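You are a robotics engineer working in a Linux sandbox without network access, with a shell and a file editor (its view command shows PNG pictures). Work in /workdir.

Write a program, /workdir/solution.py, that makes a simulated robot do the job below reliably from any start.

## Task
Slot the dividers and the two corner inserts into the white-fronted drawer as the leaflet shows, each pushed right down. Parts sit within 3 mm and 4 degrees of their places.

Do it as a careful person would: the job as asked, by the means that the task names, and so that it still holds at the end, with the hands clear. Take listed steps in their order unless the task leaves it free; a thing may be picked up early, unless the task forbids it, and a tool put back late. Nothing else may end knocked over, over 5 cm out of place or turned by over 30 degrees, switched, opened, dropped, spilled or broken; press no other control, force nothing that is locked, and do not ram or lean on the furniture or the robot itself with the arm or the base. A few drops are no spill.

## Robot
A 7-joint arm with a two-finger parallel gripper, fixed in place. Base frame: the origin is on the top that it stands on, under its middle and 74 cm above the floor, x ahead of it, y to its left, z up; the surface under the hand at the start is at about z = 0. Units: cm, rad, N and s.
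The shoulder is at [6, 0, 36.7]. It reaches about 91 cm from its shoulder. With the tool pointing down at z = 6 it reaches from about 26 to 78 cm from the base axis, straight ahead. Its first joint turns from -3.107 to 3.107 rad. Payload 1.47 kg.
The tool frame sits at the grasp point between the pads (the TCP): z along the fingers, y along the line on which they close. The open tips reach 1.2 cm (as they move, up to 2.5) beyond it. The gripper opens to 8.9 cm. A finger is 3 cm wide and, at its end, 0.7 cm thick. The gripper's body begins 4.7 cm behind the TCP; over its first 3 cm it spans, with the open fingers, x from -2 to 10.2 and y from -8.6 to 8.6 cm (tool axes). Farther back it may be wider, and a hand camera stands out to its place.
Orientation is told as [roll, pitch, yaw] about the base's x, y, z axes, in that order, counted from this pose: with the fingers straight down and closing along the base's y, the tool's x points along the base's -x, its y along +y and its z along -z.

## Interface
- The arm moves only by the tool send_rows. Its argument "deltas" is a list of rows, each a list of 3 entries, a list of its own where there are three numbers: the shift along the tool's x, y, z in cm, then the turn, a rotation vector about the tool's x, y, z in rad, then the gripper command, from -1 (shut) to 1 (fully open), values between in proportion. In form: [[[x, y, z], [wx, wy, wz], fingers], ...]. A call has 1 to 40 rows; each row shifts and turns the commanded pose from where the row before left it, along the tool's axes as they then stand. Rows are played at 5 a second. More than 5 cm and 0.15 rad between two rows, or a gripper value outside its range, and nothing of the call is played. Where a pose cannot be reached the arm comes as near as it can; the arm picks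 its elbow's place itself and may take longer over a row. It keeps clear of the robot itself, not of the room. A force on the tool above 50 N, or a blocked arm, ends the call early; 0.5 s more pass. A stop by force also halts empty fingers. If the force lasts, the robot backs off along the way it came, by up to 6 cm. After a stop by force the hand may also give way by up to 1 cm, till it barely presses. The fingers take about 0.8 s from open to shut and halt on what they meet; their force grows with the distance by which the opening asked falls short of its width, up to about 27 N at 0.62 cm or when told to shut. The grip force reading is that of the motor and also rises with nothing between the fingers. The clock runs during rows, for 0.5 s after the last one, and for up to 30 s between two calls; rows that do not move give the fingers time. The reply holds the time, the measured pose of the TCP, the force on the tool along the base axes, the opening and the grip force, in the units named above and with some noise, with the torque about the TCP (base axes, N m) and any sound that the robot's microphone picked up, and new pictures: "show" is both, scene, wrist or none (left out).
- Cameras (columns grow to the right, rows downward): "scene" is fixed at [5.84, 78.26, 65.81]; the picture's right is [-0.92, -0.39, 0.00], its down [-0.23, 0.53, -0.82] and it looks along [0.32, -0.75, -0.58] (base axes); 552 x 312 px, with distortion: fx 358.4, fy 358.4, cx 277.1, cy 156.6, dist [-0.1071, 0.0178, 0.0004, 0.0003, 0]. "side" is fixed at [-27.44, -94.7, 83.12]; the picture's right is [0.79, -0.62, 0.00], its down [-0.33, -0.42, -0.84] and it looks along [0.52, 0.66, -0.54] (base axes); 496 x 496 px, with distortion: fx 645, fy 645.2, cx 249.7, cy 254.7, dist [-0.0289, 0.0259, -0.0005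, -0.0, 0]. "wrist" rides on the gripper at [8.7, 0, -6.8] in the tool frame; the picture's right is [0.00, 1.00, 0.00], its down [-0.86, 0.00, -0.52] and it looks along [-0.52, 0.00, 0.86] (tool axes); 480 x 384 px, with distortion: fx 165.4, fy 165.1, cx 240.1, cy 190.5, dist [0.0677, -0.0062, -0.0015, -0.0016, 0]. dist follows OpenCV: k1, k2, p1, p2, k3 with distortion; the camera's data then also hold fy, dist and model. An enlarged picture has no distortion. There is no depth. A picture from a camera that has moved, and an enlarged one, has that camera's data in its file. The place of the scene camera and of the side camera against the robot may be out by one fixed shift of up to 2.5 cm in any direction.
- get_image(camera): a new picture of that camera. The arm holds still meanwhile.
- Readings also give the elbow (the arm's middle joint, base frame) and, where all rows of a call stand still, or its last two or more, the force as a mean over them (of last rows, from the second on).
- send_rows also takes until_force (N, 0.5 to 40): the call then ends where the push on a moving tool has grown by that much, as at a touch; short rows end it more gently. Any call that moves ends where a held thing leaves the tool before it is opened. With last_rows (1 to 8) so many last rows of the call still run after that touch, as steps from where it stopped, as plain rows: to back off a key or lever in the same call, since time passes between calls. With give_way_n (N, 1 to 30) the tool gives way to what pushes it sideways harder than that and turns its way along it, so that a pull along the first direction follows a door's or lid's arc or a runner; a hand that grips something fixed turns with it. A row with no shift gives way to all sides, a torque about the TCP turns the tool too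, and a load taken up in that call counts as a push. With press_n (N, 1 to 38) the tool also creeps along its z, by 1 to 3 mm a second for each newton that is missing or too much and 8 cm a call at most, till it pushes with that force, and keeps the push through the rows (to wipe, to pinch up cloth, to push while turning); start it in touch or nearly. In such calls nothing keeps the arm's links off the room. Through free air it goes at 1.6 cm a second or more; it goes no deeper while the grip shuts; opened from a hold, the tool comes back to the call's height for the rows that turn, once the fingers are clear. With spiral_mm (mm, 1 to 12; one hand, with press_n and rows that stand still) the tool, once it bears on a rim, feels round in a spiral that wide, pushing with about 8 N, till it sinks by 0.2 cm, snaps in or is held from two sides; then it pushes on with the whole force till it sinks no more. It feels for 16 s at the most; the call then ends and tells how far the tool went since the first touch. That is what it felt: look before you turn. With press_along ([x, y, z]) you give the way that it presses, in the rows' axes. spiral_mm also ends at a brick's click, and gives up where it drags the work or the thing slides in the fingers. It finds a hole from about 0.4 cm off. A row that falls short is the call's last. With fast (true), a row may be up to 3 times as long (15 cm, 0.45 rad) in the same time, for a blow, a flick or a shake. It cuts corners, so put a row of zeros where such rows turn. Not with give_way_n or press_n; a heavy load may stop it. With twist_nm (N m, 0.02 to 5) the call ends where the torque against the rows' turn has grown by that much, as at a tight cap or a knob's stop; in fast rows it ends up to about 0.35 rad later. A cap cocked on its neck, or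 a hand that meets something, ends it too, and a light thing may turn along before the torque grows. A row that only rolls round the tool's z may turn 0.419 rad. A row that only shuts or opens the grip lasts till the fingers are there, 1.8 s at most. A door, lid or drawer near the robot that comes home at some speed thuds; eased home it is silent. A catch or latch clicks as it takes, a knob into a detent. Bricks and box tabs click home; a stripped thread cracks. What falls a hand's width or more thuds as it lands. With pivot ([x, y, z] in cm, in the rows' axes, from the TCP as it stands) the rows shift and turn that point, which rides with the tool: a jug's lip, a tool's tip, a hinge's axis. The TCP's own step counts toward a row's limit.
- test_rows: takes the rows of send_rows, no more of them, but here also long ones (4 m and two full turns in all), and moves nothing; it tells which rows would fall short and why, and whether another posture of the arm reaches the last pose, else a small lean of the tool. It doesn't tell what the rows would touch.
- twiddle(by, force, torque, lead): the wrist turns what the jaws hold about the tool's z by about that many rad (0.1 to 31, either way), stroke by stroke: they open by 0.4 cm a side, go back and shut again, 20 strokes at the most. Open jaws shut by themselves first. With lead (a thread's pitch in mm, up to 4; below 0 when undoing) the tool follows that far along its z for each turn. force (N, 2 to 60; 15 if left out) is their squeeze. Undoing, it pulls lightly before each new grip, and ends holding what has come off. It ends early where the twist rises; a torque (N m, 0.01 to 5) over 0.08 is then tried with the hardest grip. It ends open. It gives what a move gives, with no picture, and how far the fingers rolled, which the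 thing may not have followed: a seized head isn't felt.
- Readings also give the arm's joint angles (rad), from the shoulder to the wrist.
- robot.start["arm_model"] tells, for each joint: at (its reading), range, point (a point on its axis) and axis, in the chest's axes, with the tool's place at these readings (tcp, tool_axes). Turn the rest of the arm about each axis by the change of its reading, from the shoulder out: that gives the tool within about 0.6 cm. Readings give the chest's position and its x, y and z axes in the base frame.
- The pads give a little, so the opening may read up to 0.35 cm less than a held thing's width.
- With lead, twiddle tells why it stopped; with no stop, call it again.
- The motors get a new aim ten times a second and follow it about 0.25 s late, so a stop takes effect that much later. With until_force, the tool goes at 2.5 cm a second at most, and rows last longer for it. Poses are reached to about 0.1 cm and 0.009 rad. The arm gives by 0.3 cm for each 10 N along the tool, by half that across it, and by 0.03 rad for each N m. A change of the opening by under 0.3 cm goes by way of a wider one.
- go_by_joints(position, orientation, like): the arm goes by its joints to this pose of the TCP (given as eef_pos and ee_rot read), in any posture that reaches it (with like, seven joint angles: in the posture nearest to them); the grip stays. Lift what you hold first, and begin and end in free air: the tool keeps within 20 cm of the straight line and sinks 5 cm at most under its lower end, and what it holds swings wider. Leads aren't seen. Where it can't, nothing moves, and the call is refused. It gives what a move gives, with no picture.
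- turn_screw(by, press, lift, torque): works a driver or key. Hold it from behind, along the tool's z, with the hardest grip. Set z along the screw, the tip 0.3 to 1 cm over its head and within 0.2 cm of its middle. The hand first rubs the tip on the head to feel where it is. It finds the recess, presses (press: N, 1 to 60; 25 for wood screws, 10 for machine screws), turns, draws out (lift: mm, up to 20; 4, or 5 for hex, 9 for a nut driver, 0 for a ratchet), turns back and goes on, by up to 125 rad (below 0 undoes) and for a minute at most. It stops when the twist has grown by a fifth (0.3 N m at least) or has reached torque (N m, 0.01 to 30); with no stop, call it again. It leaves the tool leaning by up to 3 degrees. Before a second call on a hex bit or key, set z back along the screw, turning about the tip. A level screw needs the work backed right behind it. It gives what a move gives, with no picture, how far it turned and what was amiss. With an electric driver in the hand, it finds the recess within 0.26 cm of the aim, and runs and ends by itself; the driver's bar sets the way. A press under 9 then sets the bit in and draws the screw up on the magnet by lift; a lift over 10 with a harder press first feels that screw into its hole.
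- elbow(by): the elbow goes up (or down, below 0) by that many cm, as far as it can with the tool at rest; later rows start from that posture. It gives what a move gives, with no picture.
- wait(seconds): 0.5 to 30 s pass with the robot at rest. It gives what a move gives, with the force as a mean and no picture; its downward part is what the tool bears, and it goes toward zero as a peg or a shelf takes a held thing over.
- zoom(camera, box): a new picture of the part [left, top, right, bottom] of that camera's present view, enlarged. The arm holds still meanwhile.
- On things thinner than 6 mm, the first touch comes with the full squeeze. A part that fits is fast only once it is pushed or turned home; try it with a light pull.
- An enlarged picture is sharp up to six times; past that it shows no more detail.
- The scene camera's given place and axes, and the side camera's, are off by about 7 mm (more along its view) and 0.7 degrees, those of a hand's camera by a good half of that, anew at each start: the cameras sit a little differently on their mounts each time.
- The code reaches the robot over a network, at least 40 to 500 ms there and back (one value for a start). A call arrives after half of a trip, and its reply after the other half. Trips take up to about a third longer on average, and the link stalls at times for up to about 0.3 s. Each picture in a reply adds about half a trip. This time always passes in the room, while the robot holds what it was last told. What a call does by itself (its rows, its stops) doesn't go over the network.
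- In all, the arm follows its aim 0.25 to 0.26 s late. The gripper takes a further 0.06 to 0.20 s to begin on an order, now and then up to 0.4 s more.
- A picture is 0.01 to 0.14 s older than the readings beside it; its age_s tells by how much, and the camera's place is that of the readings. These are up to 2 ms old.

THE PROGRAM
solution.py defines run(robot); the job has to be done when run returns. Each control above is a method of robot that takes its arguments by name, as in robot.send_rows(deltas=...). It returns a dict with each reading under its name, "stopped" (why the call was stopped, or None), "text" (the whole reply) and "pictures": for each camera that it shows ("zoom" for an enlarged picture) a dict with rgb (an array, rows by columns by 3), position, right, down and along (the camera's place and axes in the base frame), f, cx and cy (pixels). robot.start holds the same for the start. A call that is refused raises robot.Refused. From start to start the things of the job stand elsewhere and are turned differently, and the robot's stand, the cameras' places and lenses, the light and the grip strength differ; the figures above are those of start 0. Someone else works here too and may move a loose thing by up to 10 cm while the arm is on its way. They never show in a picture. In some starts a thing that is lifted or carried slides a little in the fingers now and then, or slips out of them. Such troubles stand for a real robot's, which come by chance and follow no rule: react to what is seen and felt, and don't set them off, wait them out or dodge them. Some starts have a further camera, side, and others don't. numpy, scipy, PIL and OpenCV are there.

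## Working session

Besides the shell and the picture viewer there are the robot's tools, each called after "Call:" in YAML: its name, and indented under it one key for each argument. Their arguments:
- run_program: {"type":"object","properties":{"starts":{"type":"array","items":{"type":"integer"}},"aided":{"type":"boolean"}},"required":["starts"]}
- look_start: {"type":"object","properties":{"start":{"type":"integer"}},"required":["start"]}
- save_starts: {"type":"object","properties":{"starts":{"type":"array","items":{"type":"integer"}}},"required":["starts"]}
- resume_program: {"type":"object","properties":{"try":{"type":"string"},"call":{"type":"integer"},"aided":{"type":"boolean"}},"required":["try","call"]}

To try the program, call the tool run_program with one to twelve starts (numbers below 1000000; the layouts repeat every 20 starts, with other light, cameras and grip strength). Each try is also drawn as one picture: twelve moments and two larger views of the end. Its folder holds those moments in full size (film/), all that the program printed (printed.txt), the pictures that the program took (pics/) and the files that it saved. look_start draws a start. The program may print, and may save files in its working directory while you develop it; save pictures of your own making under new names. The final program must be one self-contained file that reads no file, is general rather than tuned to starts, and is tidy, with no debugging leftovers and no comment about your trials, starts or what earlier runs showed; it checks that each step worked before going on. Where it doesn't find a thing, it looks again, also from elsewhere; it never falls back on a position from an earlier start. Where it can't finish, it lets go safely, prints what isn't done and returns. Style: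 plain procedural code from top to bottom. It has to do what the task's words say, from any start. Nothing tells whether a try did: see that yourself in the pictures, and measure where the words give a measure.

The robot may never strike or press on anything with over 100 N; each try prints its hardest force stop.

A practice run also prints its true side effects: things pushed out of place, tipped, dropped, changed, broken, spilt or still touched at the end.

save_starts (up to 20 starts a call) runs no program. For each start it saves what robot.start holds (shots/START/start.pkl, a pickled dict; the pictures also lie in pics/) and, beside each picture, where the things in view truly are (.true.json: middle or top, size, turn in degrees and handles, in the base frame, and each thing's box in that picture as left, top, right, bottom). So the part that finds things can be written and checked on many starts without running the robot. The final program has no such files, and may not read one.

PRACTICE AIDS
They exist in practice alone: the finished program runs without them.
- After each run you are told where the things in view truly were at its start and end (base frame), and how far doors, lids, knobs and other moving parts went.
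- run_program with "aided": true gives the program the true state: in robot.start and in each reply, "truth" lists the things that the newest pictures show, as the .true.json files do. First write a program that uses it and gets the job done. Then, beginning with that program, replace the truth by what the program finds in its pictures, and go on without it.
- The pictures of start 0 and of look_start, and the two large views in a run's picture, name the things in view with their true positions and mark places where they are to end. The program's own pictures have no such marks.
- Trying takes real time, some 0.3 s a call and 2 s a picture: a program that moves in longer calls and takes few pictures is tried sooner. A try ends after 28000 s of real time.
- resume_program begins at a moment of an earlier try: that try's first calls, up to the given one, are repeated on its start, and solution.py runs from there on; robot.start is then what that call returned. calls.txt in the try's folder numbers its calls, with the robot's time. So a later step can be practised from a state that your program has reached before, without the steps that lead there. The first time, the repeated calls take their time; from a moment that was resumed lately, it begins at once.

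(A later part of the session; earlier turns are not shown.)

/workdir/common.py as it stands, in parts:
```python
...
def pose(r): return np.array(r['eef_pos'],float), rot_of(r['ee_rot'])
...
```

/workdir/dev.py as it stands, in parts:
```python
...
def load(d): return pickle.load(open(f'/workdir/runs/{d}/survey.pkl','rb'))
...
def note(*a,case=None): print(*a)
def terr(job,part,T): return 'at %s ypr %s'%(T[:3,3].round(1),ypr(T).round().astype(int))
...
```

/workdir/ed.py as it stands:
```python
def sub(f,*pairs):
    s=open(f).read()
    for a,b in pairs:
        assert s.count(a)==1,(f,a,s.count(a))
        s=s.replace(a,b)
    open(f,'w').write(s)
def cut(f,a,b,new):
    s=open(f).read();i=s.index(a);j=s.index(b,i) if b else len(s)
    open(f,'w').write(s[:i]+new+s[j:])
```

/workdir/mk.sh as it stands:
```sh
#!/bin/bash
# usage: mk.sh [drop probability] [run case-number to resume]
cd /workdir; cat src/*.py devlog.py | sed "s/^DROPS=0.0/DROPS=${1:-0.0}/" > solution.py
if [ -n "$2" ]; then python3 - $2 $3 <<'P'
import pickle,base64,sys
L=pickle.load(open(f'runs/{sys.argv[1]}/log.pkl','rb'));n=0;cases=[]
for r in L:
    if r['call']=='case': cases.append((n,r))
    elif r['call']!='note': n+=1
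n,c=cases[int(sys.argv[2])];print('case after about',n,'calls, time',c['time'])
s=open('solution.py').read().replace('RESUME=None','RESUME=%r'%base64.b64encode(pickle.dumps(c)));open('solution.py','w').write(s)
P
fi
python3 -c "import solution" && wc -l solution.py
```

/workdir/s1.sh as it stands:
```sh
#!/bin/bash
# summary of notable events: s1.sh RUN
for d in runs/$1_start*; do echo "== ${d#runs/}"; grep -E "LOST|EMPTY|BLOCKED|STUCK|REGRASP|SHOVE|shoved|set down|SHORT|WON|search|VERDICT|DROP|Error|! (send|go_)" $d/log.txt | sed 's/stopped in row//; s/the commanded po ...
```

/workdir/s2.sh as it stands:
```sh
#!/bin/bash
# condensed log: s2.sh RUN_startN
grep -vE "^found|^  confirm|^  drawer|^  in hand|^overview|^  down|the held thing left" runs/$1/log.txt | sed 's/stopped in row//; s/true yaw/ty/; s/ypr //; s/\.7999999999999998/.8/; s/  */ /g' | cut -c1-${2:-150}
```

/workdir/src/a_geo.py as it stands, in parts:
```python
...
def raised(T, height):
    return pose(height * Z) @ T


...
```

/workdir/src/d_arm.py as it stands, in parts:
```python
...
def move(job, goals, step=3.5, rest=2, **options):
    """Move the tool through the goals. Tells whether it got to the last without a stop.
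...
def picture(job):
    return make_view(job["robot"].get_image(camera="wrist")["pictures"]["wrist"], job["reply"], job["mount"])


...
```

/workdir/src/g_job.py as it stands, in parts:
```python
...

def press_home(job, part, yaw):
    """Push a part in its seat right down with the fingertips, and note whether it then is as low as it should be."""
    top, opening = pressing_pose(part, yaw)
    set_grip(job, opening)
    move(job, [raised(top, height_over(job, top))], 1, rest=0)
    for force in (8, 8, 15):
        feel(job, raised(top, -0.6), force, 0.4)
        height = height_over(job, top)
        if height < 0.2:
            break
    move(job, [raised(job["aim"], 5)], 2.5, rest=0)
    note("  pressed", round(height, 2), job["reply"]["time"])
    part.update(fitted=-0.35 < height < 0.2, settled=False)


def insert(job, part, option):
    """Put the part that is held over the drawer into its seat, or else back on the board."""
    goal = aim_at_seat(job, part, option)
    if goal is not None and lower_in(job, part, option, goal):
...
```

```bash
cd /workdir && cp -r src old/src028 && python3 - <<'E'
from ed import *
sub('src/g_job.py',('''def press_home(job, part, yaw):
''','''def centre_cup(job, part):
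    """With the fingertips on a cup's rim, slide it against the drawer's side, then back by half its play."""
    outward, start = job["drawer"][:3, 1] * np.sign(part["seat"][1]), job["aim"]
    note("  before", picture(job) and terr(job, part, part["pose"]))
    move(job, [pose(shift * outward) @ start for shift in (0, 0, 0, 0.65, 0.65, 0.65, 0.4)], 0.1, press_n=3)
    note("  after", job["reply"]["force"], (job["aim"] - start)[:3, 3], picture(job) and terr(job, part, part["pose"]))


def press_home(job, part, yaw):
'''),('''    move(job, [raised(job["aim"], 5)], 2.5, rest=0)
    note("  pressed", round(height, 2), job["reply"]["time"])
    part.update(fitted=-0.35 < height < 0.2, settled=False)
''','''    part.update(fitted=-0.35 < height < 0.2, settled=False)
    if part["fitted"] and part["shape"]["cup"]:
        centre_cup(job, part)
    move(job, [raised(job["aim"], 5)], 2.5, rest=0)
    note("  pressed", round(height, 2), job["reply"]["time"])
'''))
E
./mk.sh
```

```text
1845 solution.py
```

Call:
run_program:
  starts: [80,81,82,83,84,85]
  aided: true

```text
start 80: the program ran to its end; ended at 760 s after 423 calls; force stops 0; side effects: none; picture: runs/029_start80/film.png
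truly, at the start (base frame, cm): lengthwise divider middle [33.5, 24.8, 3.7], turned 0.0 degrees; lengthwise divider middle [33.5, 30.0, 3.7], turned 0.0 degrees; lengthwise divider middle [33.5, 35.2, 3.7], turned 0.0 degrees; long cross divider middle [33.5, -20.8, 3.7], turned 0.0 degrees; medium cross divider middle [26.7, -26.0, 3.7], turned 0.0 degrees; medium cross divider middle [26.7, -31.2, 3.7], turned 0.0 degrees; short cross divider middle [44.0, -26.0, 3.7], turned 0.0 degrees; short cross divider middle [44.0, -31.2, 3.7], turned 0.0 degrees; corner insert middle [44.9, 40.7, 4.0], turned -102.0 degrees; corner insert middle [42.2, -37.8, 4.0], turned 118.0 degrees; maple drawer box middle [33.4, 2.0, 5.0], turned -90.0 degrees; crew t-shirt middle [23.0, 61.7, 4.6]; drawer job board middle [33.5, 2.0, 1.0], turned -90.0 degrees
truly, at the end (base frame, cm): lengthwise divider middle [34.4, -5.5, 4.5], turned 0.0 degrees; lengthwise divider middle [34.4, 2.0, 4.5], turned 0.0 degrees; lengthwise divider middle [34.3, 9.5, 4.5], turned 0.0 degrees; long cross divider middle [40.3, 2.0, 4.5], turned 90.0 degrees; medium cross divider middle [34.3, 9.0, 4.5], turned -90.0 degrees; medium cross divider middle [28.3, -5.1, 4.5], turned 90.0 degrees; short cross divider middle [28.4, 12.8, 4.5], turned -90.0 degrees; short cross divider middle [34.3, -8.8, 4.5], turned 90.0 degrees; corner insert middle [43.6, 13.5, 4.8], turned -90.0 degrees; corner insert middle [43.6, -9.5, 4.8], turned -90.0 degrees; maple drawer box middle [33.5, 2.0, 5.0], turned -90.0 degrees; drawer job board middle [33.5, 2.0, 1.0], turned -90.0 degrees; drawer leaflet middle [61.8, 2.0, 13.3], turned -90.0 degrees

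start 81: the program ran to its end; ended at 679 s after 316 calls; force stops 0; side effects: none; picture: runs/029_start81/film.png
truly, at the start (base frame, cm): lengthwise divider middle [33.5, 4.8, 3.7], turned 0.0 degrees; lengthwise divider middle [33.5, 10.0, 3.7], turned 0.0 degrees; lengthwise divider middle [33.5, 15.2, 3.7], turned 0.0 degrees; long cross divider middle [33.5, -40.8, 3.7], turned 0.0 degrees; medium cross divider middle [26.7, -46.0, 3.7], turned 0.0 degrees; medium cross divider middle [26.7, -51.2, 3.7], turned 0.0 degrees; short cross divider middle [44.0, -46.0, 3.7], turned 0.0 degrees; short cross divider middle [44.0, -51.2, 3.7], turned 0.0 degrees; corner insert middle [47.0, 21.6, 4.0], turned -124.0 degrees; corner insert middle [35.6, -60.6, 4.0], turned 99.0 degrees; drawer leaflet middle [61.8, -18.0, 13.3], turned -90.0 degrees; maple drawer box middle [33.5, -18.0, 5.0], turned -90.0 degrees; drawer job board middle [33.5, -18.0, 1.0], turned -90.0 degrees
truly, at the end (base frame, cm): lengthwise divider middle [34.3, -25.5, 4.5], turned 0.0 degrees; lengthwise divider middle [34.3, -18.0, 4.5], turned 0.0 degrees; lengthwise divider middle [34.3, -10.5, 4.5], turned 0.0 degrees; long cross divider middle [40.3, -18.0, 4.5], turned 90.0 degrees; medium cross divider middle [34.3, -11.0, 4.5], turned -90.0 degrees; medium cross divider middle [28.3, -25.1, 4.5], turned 90.0 degrees; short cross divider middle [28.3, -7.3, 4.5], turned -90.0 degrees; short cross divider middle [34.3, -28.8, 4.5], turned 90.0 degrees; corner insert middle [43.5, -6.4, 4.8], turned -90.0 degrees; corner insert middle [43.6, -29.5, 4.8], turned -90.0 degrees; maple drawer box middle [33.5, -18.0, 5.0], turned -90.0 degrees; drawer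 job board middle [33.5, -18.0, 1.0], turned -90.0 degrees; drawer leaflet middle [61.8, -18.0, 13.3], turned -90.0 degrees

start 82: the program ran to its end; ended at 680 s after 354 calls; force stops 0; side effects: none; picture: runs/029_start82/film.png
truly, at the start (base frame, cm): lengthwise divider middle [33.5, 24.8, 3.7], turned 0.0 degrees; lengthwise divider middle [33.5, 30.0, 3.7], turned 0.0 degrees; lengthwise divider middle [33.5, 35.2, 3.7], turned 0.0 degrees; long cross divider middle [33.5, -20.8, 3.7], turned 0.0 degrees; medium cross divider middle [26.7, -26.0, 3.7], turned 0.0 degrees; medium cross divider middle [26.7, -31.2, 3.7], turned 0.0 degrees; short cross divider middle [44.0, -26.0, 3.7], turned 0.0 degrees; short cross divider middle [44.0, -31.2, 3.7], turned 0.0 degrees; corner insert middle [38.5, 42.2, 4.0], turned 0.0 degrees; corner insert middle [41.2, -40.4, 4.0], turned -92.0 degrees; drawer leaflet middle [61.8, 0.4, 13.3], turned -90.0 degrees; maple drawer box middle [33.4, 2.0, 5.0], turned -90.0 degrees; drawer job board middle [33.5, 2.0, 1.0], turned -90.0 degrees
truly, at the end (base frame, cm): lengthwise divider middle [34.3, -5.5, 4.5], turned 0.0 degrees; lengthwise divider middle [34.3, 2.1, 4.5], turned 0.0 degrees; lengthwise divider middle [34.3, 9.6, 4.5], turned 0.0 degrees; long cross divider middle [40.3, 2.0, 4.5], turned 90.0 degrees; medium cross divider middle [34.3, 9.0, 4.5], turned -90.0 degrees; medium cross divider middle [28.3, -5.0, 4.5], turned 90.0 degrees; short cross divider middle [28.3, 12.9, 4.5], turned -90.0 degrees; short cross divider middle [34.4, -8.7, 4.5], turned 90.0 degrees; corner insert middle [43.5, 13.6, 4.8], turned -90.0 degrees; corner insert middle [43.3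, -9.4, 4.8], turned -90.0 degrees; maple drawer box middle [33.5, 2.0, 5.0], turned -90.0 degrees; drawer job board middle [33.5, 2.0, 1.0], turned -90.0 degrees; drawer leaflet middle [61.8, 0.4, 13.3], turned -90.0 degrees

start 83: the program ran to its end; ended at 607 s after 335 calls; force stops 0; side effects: none; picture: runs/029_start83/film.png
truly, at the start (base frame, cm): lengthwise divider middle [33.5, 9.8, 3.7], turned 0.0 degrees; lengthwise divider middle [33.5, 15.0, 3.7], turned 0.0 degrees; lengthwise divider middle [33.5, 20.2, 3.7], turned 0.0 degrees; long cross divider middle [33.5, -35.8, 3.7], turned 0.0 degrees; medium cross divider middle [26.7, -41.0, 3.7], turned 0.0 degrees; medium cross divider middle [26.7, -46.2, 3.7], turned 0.0 degrees; short cross divider middle [44.0, -41.0, 3.7], turned 0.0 degrees; short cross divider middle [44.0, -46.2, 3.7], turned 0.0 degrees; corner insert middle [38.3, 25.6, 4.0], turned 160.0 degrees; corner insert middle [41.2, -53.1, 4.0], turned -178.0 degrees; drawer leaflet middle [61.8, -13.0, 13.3], turned -90.0 degrees; maple drawer box middle [33.5, -13.0, 5.0], turned -90.0 degrees; drawer job board middle [33.5, -13.0, 1.0], turned -90.0 degrees
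truly, at the end (base frame, cm): lengthwise divider middle [34.4, -20.5, 4.5], turned 0.0 degrees; lengthwise divider middle [34.3, -13.0, 4.5], turned 0.0 degrees; lengthwise divider middle [34.3, -5.5, 4.5], turned 0.0 degrees; long cross divider middle [40.3, -13.0, 4.5], turned 90.0 degrees; medium cross divider middle [34.3, -6.0, 4.5], turned -90.0 degrees; medium cross divider middle [28.3, -20.1, 4.5], turned 90.0 degrees; short cross divider middle [28.3, -2.2, 4.5], turned -90.0 degrees; short cross divider middle [34.4, -23.8, 4.5], turned 90.0 degrees; corner insert middle [43.6, -1.5, 4.8], turned 90.0 degrees; corner insert middle [43.6, -24.5, 4.8], turned -90.0 degrees; maple drawer box middle [33.5, -13.0, 5.0], turned -90.0 degrees; drawer job board middle [33.5, -13.0, 1.0], turned -90.0 degrees; drawer leaflet middle [61.8, -13.0, 13.3], turned -90.0 degrees

start 84: the program ran to its end; ended at 645 s after 313 calls; force stops 0; side effects: none; picture: runs/029_start84/film.png
truly, at the start (base frame, cm): lengthwise divider middle [33.5, 19.8, 3.7], turned 0.0 degrees; lengthwise divider middle [33.5, 25.0, 3.7], turned 0.0 degrees; lengthwise divider middle [33.5, 30.2, 3.7], turned 0.0 degrees; long cross divider middle [33.5, -25.8, 3.7], turned 0.0 degrees; medium cross divider middle [26.7, -31.0, 3.7], turned 0.0 degrees; medium cross divider middle [26.7, -36.2, 3.7], turned 0.0 degrees; short cross divider middle [44.0, -31.0, 3.7], turned 0.0 degrees; short cross divider middle [44.0, -36.2, 3.7], turned 0.0 degrees; corner insert middle [38.5, 37.2, 4.0], turned 0.0 degrees; corner insert middle [38.5, -43.2, 4.0], turned 0.0 degrees; drawer leaflet middle [61.8, -3.0, 13.3], turned -90.0 degrees; maple drawer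 box middle [33.5, -3.0, 5.0], turned -90.0 degrees; drawer job board middle [33.5, -3.0, 1.0], turned -90.0 degrees
truly, at the end (base frame, cm): lengthwise divider middle [34.4, -10.5, 4.5], turned 0.0 degrees; lengthwise divider middle [34.4, -3.0, 4.5], turned 0.0 degrees; lengthwise divider middle [34.3, 4.6, 4.5], turned 0.0 degrees; long cross divider middle [40.4, -3.0, 4.5], turned 90.0 degrees; medium cross divider middle [34.4, 4.0, 4.5], turned -90.0 degrees; medium cross divider middle [28.4, -10.1, 4.5], turned 90.0 degrees; short cross divider middle [28.3, 7.9, 4.5], turned -90.0 degrees; short cross divider middle [34.4, -13.8, 4.5], turned 90.0 degrees; corner insert middle [43.6, 8.5, 4.8], turned -90.0 degrees; corner insert middle [43.6, -14.5, 4.8], turned 90.0 degrees; maple drawer box middle [33.5, -3.0, 5.0], turned -90.0 degrees; drawer job board middle [33.5, -3.0, 1.0], turned -90.0 degrees; drawer leaflet middle [61.8, -3.0, 13.3], turned -90.0 degrees

start 85: the program ran to its end; ended at 692 s after 378 calls; force stops 0; side effects: none; picture: runs/029_start85/film.png
truly, at the start (base frame, cm): lengthwise divider middle [33.5, 4.8, 3.7], turned 0.0 degrees; lengthwise divider middle [33.5, 10.0, 3.7], turned 0.0 degrees; lengthwise divider middle [33.5, 15.2, 3.7], turned 0.0 degrees; long cross divider middle [33.5, -40.8, 3.7], turned 0.0 degrees; medium cross divider middle [26.7, -46.0, 3.7], turned 0.0 degrees; medium cross divider middle [26.7, -51.2, 3.7], turned 0.0 degrees; short cross divider middle [44.0, -46.0, 3.7], turned 0.0 degrees; short cross divider middle [44.0, -51.2, 3.7], turned 0.0 degrees; corner insert middle [40.6, 21.3, 4.0], turned 71.0 degrees; corner insert middle [39.6, -60.2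, 4.0], turned -42.0 degrees; drawer leaflet middle [62.2, -17.9, 13.3], turned -91.0 degrees; maple drawer box middle [33.5, -18.0, 5.0], turned -90.0 degrees; drawer job board middle [33.5, -18.0, 1.0], turned -90.0 degrees
truly, at the end (base frame, cm): lengthwise divider middle [34.4, -25.5, 4.5], turned 0.0 degrees; lengthwise divider middle [34.4, -18.0, 4.5], turned 0.0 degrees; lengthwise divider middle [34.3, -10.4, 4.5], turned 0.0 degrees; long cross divider middle [40.3, -18.0, 4.5], turned 90.0 degrees; medium cross divider middle [34.4, -10.9, 4.5], turned -90.0 degrees; medium cross divider middle [28.4, -25.0, 4.5], turned 90.0 degrees; short cross divider middle [28.4, -7.2, 4.5], turned -90.0 degrees; short cross divider middle [34.3, -28.8, 4.5], turned 90.0 degrees; corner insert middle [43.6, -6.4, 4.8], turned 90.0 degrees; corner insert middle [43.6, -29.4, 4.8], turned 90.0 degrees; maple drawer box middle [33.5, -18.0, 5.0], turned -90.0 degrees; drawer job board middle [33.5, -18.0, 1.0], turned -90.0 degrees; drawer leaflet middle [62.2, -17.9, 13.3], turned -91.0 degrees
```

```bash
cd /workdir; for d in runs/029_start8*; do echo == $d; grep -E "^  (before|after)" $d/log.txt | sed 's/ypr.*err/err/' | cut -c1-150; done; ./s1.sh 029 150 2
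```

```text
== runs/029_start80
  before at [43.5 -9.4  4.8] err [-0.08  0.12 -0.  ] true yaw -90 tilt 0
  after [-1.4, -0.4, 3.9] [ 0.07 -0.35 -0.03] at [43.5 -9.4  4.8] err [-0.08  0.12 -0.  ] true yaw -90 tilt 0
  before at [43.4 13.4  4.8] err [-0.17 -0.04 -0.  ] true yaw -91 tilt 0
  after [-0.4, 1.5, 3.2] [ 0.2   0.36 -0.02] at [43.4 13.4  4.8] err [-0.17 -0.14 -0.  ] true yaw -90 tilt 0
== runs/029_start81
  before at [ 43.5 -29.4   4.9] err [-0.11 -0.13  0.07] true yaw -90 tilt 0
  after [-0.7, -1.0, 3.5] [ 0.13 -0.48  0.02] at [ 43.5 -29.4   4.9] err [-0.11  0.07  0.07] true yaw -90 tilt 0
  before at [43.4 -6.7  4.9] err [-0.07 -0.05  0.07] true yaw -90 tilt 0
  after [-0.2, 0.5, 3.0] [ 0.11  0.39 -0.01] at [43.4 -6.7  4.9] err [-0.07 -0.25  0.07] true yaw -90 tilt 0
== runs/029_start82
  before at [43.5 -9.2  4.9] err [0.22 0.21 0.1 ] true yaw -90 tilt 0
  after [0.6, 0.0, 3.0] [-0.02 -0.54  0.49] at [43.5 -9.2  4.9] err [0.22 0.31 0.1 ] true yaw -90 tilt 0
  before at [43.4 13.5  4.9] err [-0.17 -0.04  0.1 ] true yaw -90 tilt 0
  after [-0.5, 0.4, 2.9] [ 0.12  0.6  -0.01] at [43.4 13.5  4.9] err [-0.17 -0.04  0.1 ] true yaw -90 tilt 0
  before at [43.5 -9.3  4.9] err [0.18 0.17 0.1 ] true yaw -90 tilt 0
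  after [-1.5, -0.4, 3.5] [ 0.13 -0.38  0.49] at [43.5 -9.3  4.9] err [0.18 0.07 0.1 ] true yaw -90 tilt 0
  before at [43.5 13.5  4.9] err [-0.1  -0.03  0.1 ] true yaw -90 tilt 0
  after [0.5, 1.4, 2.5] [ 0.07  0.62 -0.02] at [43.5 13.5  4.9] err [-0.1  -0.13  0.1 ] true yaw -90 tilt 0
== runs/029_start83
  before at [ 43.5 -24.4   4.9] err [-0.11 -0.08  0.07] true yaw -90 tilt 0
  after [-2.9, 0.1, 5.0] [ 0.11 -0.48 -0.01] at [ 43.5 -24.4   4.9] err [-0.11  0.12  0.07] true yaw -90 tilt 0
  before at [43.5 -1.6  4.9] err [-0.14 -0.1   0.07] true yaw 89 tilt 0
  after [0.0, 0.9, 3.0] [0.18 0.47 0.  ] at [43.5 -1.6  4.9] err [-0.14 -0.2   0.07] true yaw 90 tilt 0
  before at [43.5 -1.6  4.9] err [-0.12 -0.18  0.07] true yaw 90 tilt 0
  after [-0.8, 1.1, 2.9] [-0.02  0.38  0.  ] at [43.5 -1.6  4.9] err [-0.12 -0.08  0.07] true yaw 90 tilt 0
== runs/029_start84
  before at [ 43.5 -14.4   4.8] err [-0.11 -0.06  0.05] true yaw 90 tilt 0
  after [-0.5, 0.2, 3.3] [ 0.2  -0.32 -0.02] at [ 43.5 -14.4   4.8] err [-0.11  0.14  0.05] true yaw 90 tilt 0
  before at [43.5  8.4  4.8] err [-0.05 -0.02  0.05] true yaw -89 tilt 0
  after [-0.1, 1.1, 2.2] [0.04 0.51 0.01] at [43.5  8.4  4.8] err [-0.15 -0.12  0.05] true yaw -90 tilt 0
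== runs/029_start85
  before at [ 43.5 -29.3   4.8] err [-0.08  0.12  0.05] true yaw 90 tilt 0
  after [-0.6, -1.4, 1.6] [-0.01 -0.53 -0.  ] at [ 43.5 -29.3   4.8] err [-0.08  0.22  0.05] true yaw 90 tilt 0
  before at [43.5 -6.6  4.8] err [-0.1  -0.23  0.05] true yaw 90 tilt 0
  after [-0.9, 2.1, 3.6] [ 0.17  0.36 -0.03] at [43.5 -6.6  4.8] err [-0.1  -0.23  0.05] true yaw 90 tilt 0
  before at [ 43.5 -29.4   4.8] err [-0.06  0.04  0.05] true yaw 90 tilt 0
  after [1.1, -1.1, 2.1] [ 0.   -0.55  0.01] at [ 43.5 -29.4   4.8] err [-0.06  0.04  0.05] true yaw 90 tilt 0
== 029_start80
  BLOCKED [ 0.    0.02 -3.06]
  search 0 0.81 0.52 at [ 44.  -31.2   3.8] ypr [-180    1    0] err [ 0.01 -0.03  0.05] true yaw 0 tilt 0 441.9
  WON'T GO
  set down 0.13 0.6
  search 0 0.82 0.52 at [ 44.  -31.3   3.6] ypr [0 0 0] err [-0.01 -0.12 -0.05] true yaw 0 tilt 0 555.7
VERDICT ok 760.2
== 029_start81
VERDICT ok 678.6
== 029_start82
VERDICT ok 679.2
== 029_start83
VERDICT ok 606.7
== 029_start84
VERDICT ok 644.1
== 029_start85
  EMPTY 0.26
     ! send_rows 506.7 [40.31, -66.82, 20.32] F [0.2, 1.1, -1.4] op 8.83  ['row 6 (row 6: the arm is stretched; short by 1.4 cm and 0.0 rad)'] []
     ! send_rows 518.5 [41.43, -61.29, 20.47] F [-0.4, -0.6, -0.4] op 8.9  ['row 20 (row 20: the arm is stretched; short by 0.8 cm and 0.122 rad)'] []
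  search 0 1.27 0.58 at [ 41.  -57.7   3.9] ypr [-39   0   0] err [ 0.05  0.02 -0.12] true yaw -39 tilt 0 518.5
VERDICT ok 692.3
```

```bash
cd /workdir && cat > t53.py <<'E'
import pickle,sys,numpy as np
L=pickle.load(open(f'runs/{sys.argv[1]}/log.pkl','rb'));a,b=map(float,sys.argv[2:4]);t=0
for r in L:
    t=r.get('time',t)
    if a<=t<=b:
        if r['call']=='note': print('   #',r['text'][:150])
        elif r['call'] not in('get_image','zoom','case'): print(r['call'][:4],t,r['eef_pos'],r['force'],r['opening'],r['args'] if r['call']=='send_rows' else '',(r['stopped'] or '')[:90])
E
grep -n -E "^teal|^white|pressed|inspect" runs/029_start82/log.txt | tail -18; ./s2.sh 029_start80 | sed -n '/^short/,/^teal/p' | head -40;  ./s2.sh 029_start85 | sed -n '/^teal/,/^white/p' | head -20
```

```text
100:  pressed -0.1 473.8
101:teal 473.8
112:  pressed -0.18 521.6
113:white 521.6
124:  pressed -0.09 574.5
125:  inspect lengthwise 0.75 0.11
126:  inspect lengthwise 0.68 0.09
127:  inspect lengthwise 0.77 0.09
128:  inspect long 0.6 0.54
129:  pressed -0.08 625.0
130:  inspect medium 0.72 0.21
131:  inspect medium 0.61 0.2
132:  inspect short 0.62 0.22
133:  inspect short 0.68 0.23
134:  inspect teal 0.58 0.5
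137:  pressed -0.24 644.1
138:  inspect white 0.49 0.41
141:  pressed -0.09 667.7
short 359.4
 hover 0.39 368.6 slant 0.0 grasp [-0.5 0. 2.05] 0.6 1.8 to [28.39 12.78 4.45]
 ! elbow 387.0 [28.48, 13.27, 15.69] F [0.3, 0.2, 0.4] op 0.62 ['row 1'] []
 sink 2.5 -0.01 [-0.02, -0.03, -0.01]
 sink 4 0.0 [-0.01, -0.02, 0.08]
 pressed 0.02 404.2
short 404.2
 hover 0.11 415.7 slant 0.0 grasp [-0.5 0. 2.05] 0.6 1.8 to [34.34 -8.82 4.45]
 BLOCKED [ 0. 0.02 -3.06]
short 421.6
 search 0 0.81 0.52 at [ 44. -31.2 3.8] [-180 1 0] err [ 0.01 -0.03 0.05] ty 0 tilt 0 441.9
 neighbour 0.55 at [ 42.2 -37.9 3.9] [-62 0 1] err [ 0.04 -0.07 -0.09] ty 118 tilt 0
 hover 0.16 454.9 slant 1.0 grasp [-0.5 0. 2.05] 0.6 1.8 to [34.34 -8.82 4.45]
 sink 5 0.08 [-0.08, 0.06, -0.12]
 sink 8 2.87 [0.1, 0.04, -0.05]
 sink 5 1.8 [0.01, 0.01, 0.02]
 sink 2.5 -0.06 [0.02, 0.02, -0.04]
 sink 8 2.87 [0.05, 0.01, -0.03]
 sink 5 1.91 [-0.03, 0.02, 0.0]
 sink 2.5 0.07 [0.0, 0.02, -0.03]
 sink 8 2.91 [0.03, 0.05, -0.02]
 WON'T GO
 set down 0.13 0.6
short 534.9
 search 0 0.82 0.52 at [ 44. -31.3 3.6] [0 0 0] err [-0.01 -0.12 -0.05] ty 0 tilt 0 555.7
 neighbour 0.63 at [ 42.2 -37.9 3.9] [-62 1 0] err [ 0.04 -0.09 -0.06] ty 118 tilt 0
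 hover 0.14 567.6 slant 0.0 grasp [1. 0. 2.05] 0.6 1.8 to [34.35 -8.84 4.45]
 sink 2.5 -0.05 [0.01, -0.02, -0.01]
 sink 8 0.11 [-0.02, 0.01, -0.05]
 pressed -0.0 603.2
teal 603.2
teal 467.7
 hover 0.13 479.9 slant 0.0 grasp [0. 0. 2.8] 5.4 7.2 to [ 43.51 -29.34 4.85]
 EMPTY 0.26
teal 499.4
 ! send_rows 506.7 [40.31, -66.82, 20.32] F [0.2, 1.1, -1.4] op 8.83 ['row 6 (row 6: the arm is stretched; short by 1.4 cm and 0.0 rad)'] []
 ! send_rows 518.5 [41.43, -61.29, 20.47] F [-0.4, -0.6, -0.4] op 8.9 ['row 20 (row 20: the arm is stretched; short by 0.8 cm and 0.122 rad)'] []
 search 0 1.27 0.58 at [ 41. -57.7 3.9] [-39 0 0] err [ 0.05 0.02 -0.12] ty -39 tilt 0 518.5
 hover 0.12 531.5 slant 0.0 grasp [0. 0. 2.8] 5.4 7.2 to [ 43.51 -29.34 4.85]
 cup in hand 0.57 at [ 43.6 -29.4 14.1] [90 0 0] err [-0.01 0.05 0.01] ty 90 tilt 0
 sink 2.5 0.05 [0.02, 0.01, 0.0]
 sink 4 -0.09 [0.0, 0.01, -0.01]
 before at [ 43.5 -29.3 4.8] [90 0 0] err [-0.08 0.12 0.05] ty 90 tilt 0
 after [-0.6, -1.4, 1.6] [-0.01 -0.53 -0. ] at [ 43.5 -29.3 4.8] [90 0 0] err [-0.08 0.22 0.05] ty 90 tilt 0
 pressed -0.07 570.0
white 570.0
```

```bash
cd /workdir && python3 t53.py 029_start80 404 423; python3 t53.py 029_start85 467.7 500; python3 t53.py 029_start82 510 522
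```

```text
send 404.2 [28.18, 13.23, 14.69] [0.4, -0.8, 0.0] 0.0 {} 
   #   pressed 0.02 404.2
   # short 404.2
send 404.9 [28.27, 13.33, 16.03] [-1.1, -0.4, 0.1] 0.0 {} 
go_b 406.8 [41.68, -0.72, 27.08] [-0.4, 0.1, 0.2] 0.0  
go_b 408.7 [39.92, -22.27, 17.45] [-0.2, -0.3, -0.3] 0.0  
send 411.3 [40.03, -22.25, 17.49] [0.5, -0.7, -0.3] 8.9 {} 
   #   confirm 1 0.52 0.8 at [ 44.  -31.3   3.6] ypr [0 0 0] err [ 0.01 -0.08 -0.05] true yaw 0 tilt 0
go_b 413.3 [43.54, -31.31, 15.96] [-0.6, 0.6, 0.4] 8.9  
send 415.7 [43.55, -31.29, 16.01] [-0.2, 0.3, 0.1] 1.83 {} 
   #   hover 0.11 415.7 slant 0.0 grasp [-0.5   0.    2.05] 0.6 1.7999999999999998 to [34.34 -8.82  4.45]
   #   confirm 2 0.25 0.77 at [ 44.  -31.3   3.6] ypr [0 0 0] err [ 0.02 -0.08 -0.05] true yaw 0 tilt 0
send 419.2 [43.42, -31.34, 10.25] [-1.1, -0.1, -0.2] 1.83 {'until_force': 6} 
send 420.8 [43.52, -31.3, 8.76] [0.3, 0.1, 0.9] 1.83 {'until_force': 4} stopped in row 5: the force on the tool changed by as much as was asked; the commanded pos
   #   BLOCKED [ 0.    0.02 -3.06]
send 421.6 [43.4, -31.29, 10.1] [0.1, -0.3, -0.4] 1.83 {} 
   # short 421.6
send 422.7 [43.52, -31.34, 20.29] [-0.4, 0.6, 0.2] 1.83 {} 
send 467.7 [34.29, -29.3, 14.47] [-0.1, -0.7, 0.0] 0.0 {} 
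   #   pressed -0.05 467.7
   # teal 467.7
send 468.5 [34.21, -29.32, 15.95] [-0.3, 0.0, -0.8] 0.0 {} 
go_b 471.0 [35.69, -51.1, 17.53] [0.7, -1.2, -0.1] 0.0  
send 474.4 [35.66, -51.11, 17.51] [0.2, 0.3, 0.2] 8.83 {} 
   #   confirm 1 0.55 0.87 at [ 39.7 -60.2   4. ] ypr [-42   0   0] err [0.12 0.02 0.05] true yaw -42 tilt 0
go_b 476.9 [38.67, -56.37, 17.24] [-0.7, 1.2, -0.3] 8.83  
go_b 478.3 [39.69, -60.17, 16.0] [-0.6, 0.5, 0.7] 8.83  
send 479.9 [39.71, -60.14, 16.02] [0.8, 0.0, 0.4] 8.83 {} 
   #   hover 0.13 479.9 slant 0.0 grasp [0.  0.  2.8] 5.4 7.2 to [ 43.51 -29.34   4.85]
   #   confirm 2 0.52 0.84 at [ 39.7 -60.2   4. ] ypr [-42   0   0] err [0.11 0.03 0.05] true yaw -42 tilt 0
send 483.1 [39.82, -60.12, 11.45] [-0.1, 0.0, -0.6] 7.23 {'until_force': 6} 
send 485.6 [39.74, -60.2, 6.81] [0.0, 0.3, -0.2] 7.23 {'until_force': 4} 
send 488.0 [39.76, -60.23, 6.87] [0.1, 0.7, 1.4] 0.26 {} 
send 489.4 [39.65, -60.24, 8.27] [-0.3, 1.0, -0.6] 0.26 {'until_force': 15} 
send 491.0 [39.75, -60.19, 10.34] [0.9, 1.1, -1.0] 0.26 {'until_force': 15} 
send 492.8 [39.74, -60.2, 12.82] [0.0, -0.8, -1.0] 0.26 {'until_force': 15} 
   #   EMPTY 0.26
send 496.0 [39.73, -60.22, 6.91] [-1.3, 0.4, 1.0] 0.26 {'until_force': 4} 
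send 498.2 [39.76, -60.15, 6.86] [-0.1, -0.1, 0.4] 7.23 {} 
send 499.4 [39.67, -60.15, 11.22] [-0.2, 0.4, 0.0] 7.23 {} 
   # teal 499.4
send 510.4 [43.39, -9.61, 13.23] [0.1, -0.2, 0.4] 6.24 {} 
send 512.3 [43.38, -9.59, 13.21] [-0.3, 0.2, 0.5] 4.04 {} 
send 513.2 [43.48, -9.33, 13.09] [0.0, -0.3, 0.0] 4.04 {} 
send 515.9 [43.64, -9.26, 10.21] [1.1, 0.6, 5.3] 4.04 {'until_force': 8} 
   #   before at [43.5 -9.2  4.9] ypr [-90   0   0] err [0.22 0.21 0.1 ] true yaw -90 tilt 0
send 520.2 [43.5, -9.73, 10.28] [0.6, 0.0, 3.0] 4.0 {'press_n': 3} 
   #   after [0.6, 0.0, 3.0] [-0.02 -0.54  0.49] at [43.5 -9.2  4.9] ypr [-90   0   0] err [0.22 0.31 0.1 ] true yaw -90 tilt 0
send 521.6 [43.54, -9.89, 15.05] [-0.7, -0.2, -0.8] 4.05 {} 
   #   pressed -0.18 521.6
   # white 521.6
```

```bash
cd /workdir && sed -i 's/(0, 0, 0, 0.65, 0.65, 0.65, 0.4)/(0, 0, 0, 0.65, 0.65, 0.65, 0.22)/' src/g_job.py && ./mk.sh
```

```text
1845 solution.py
```

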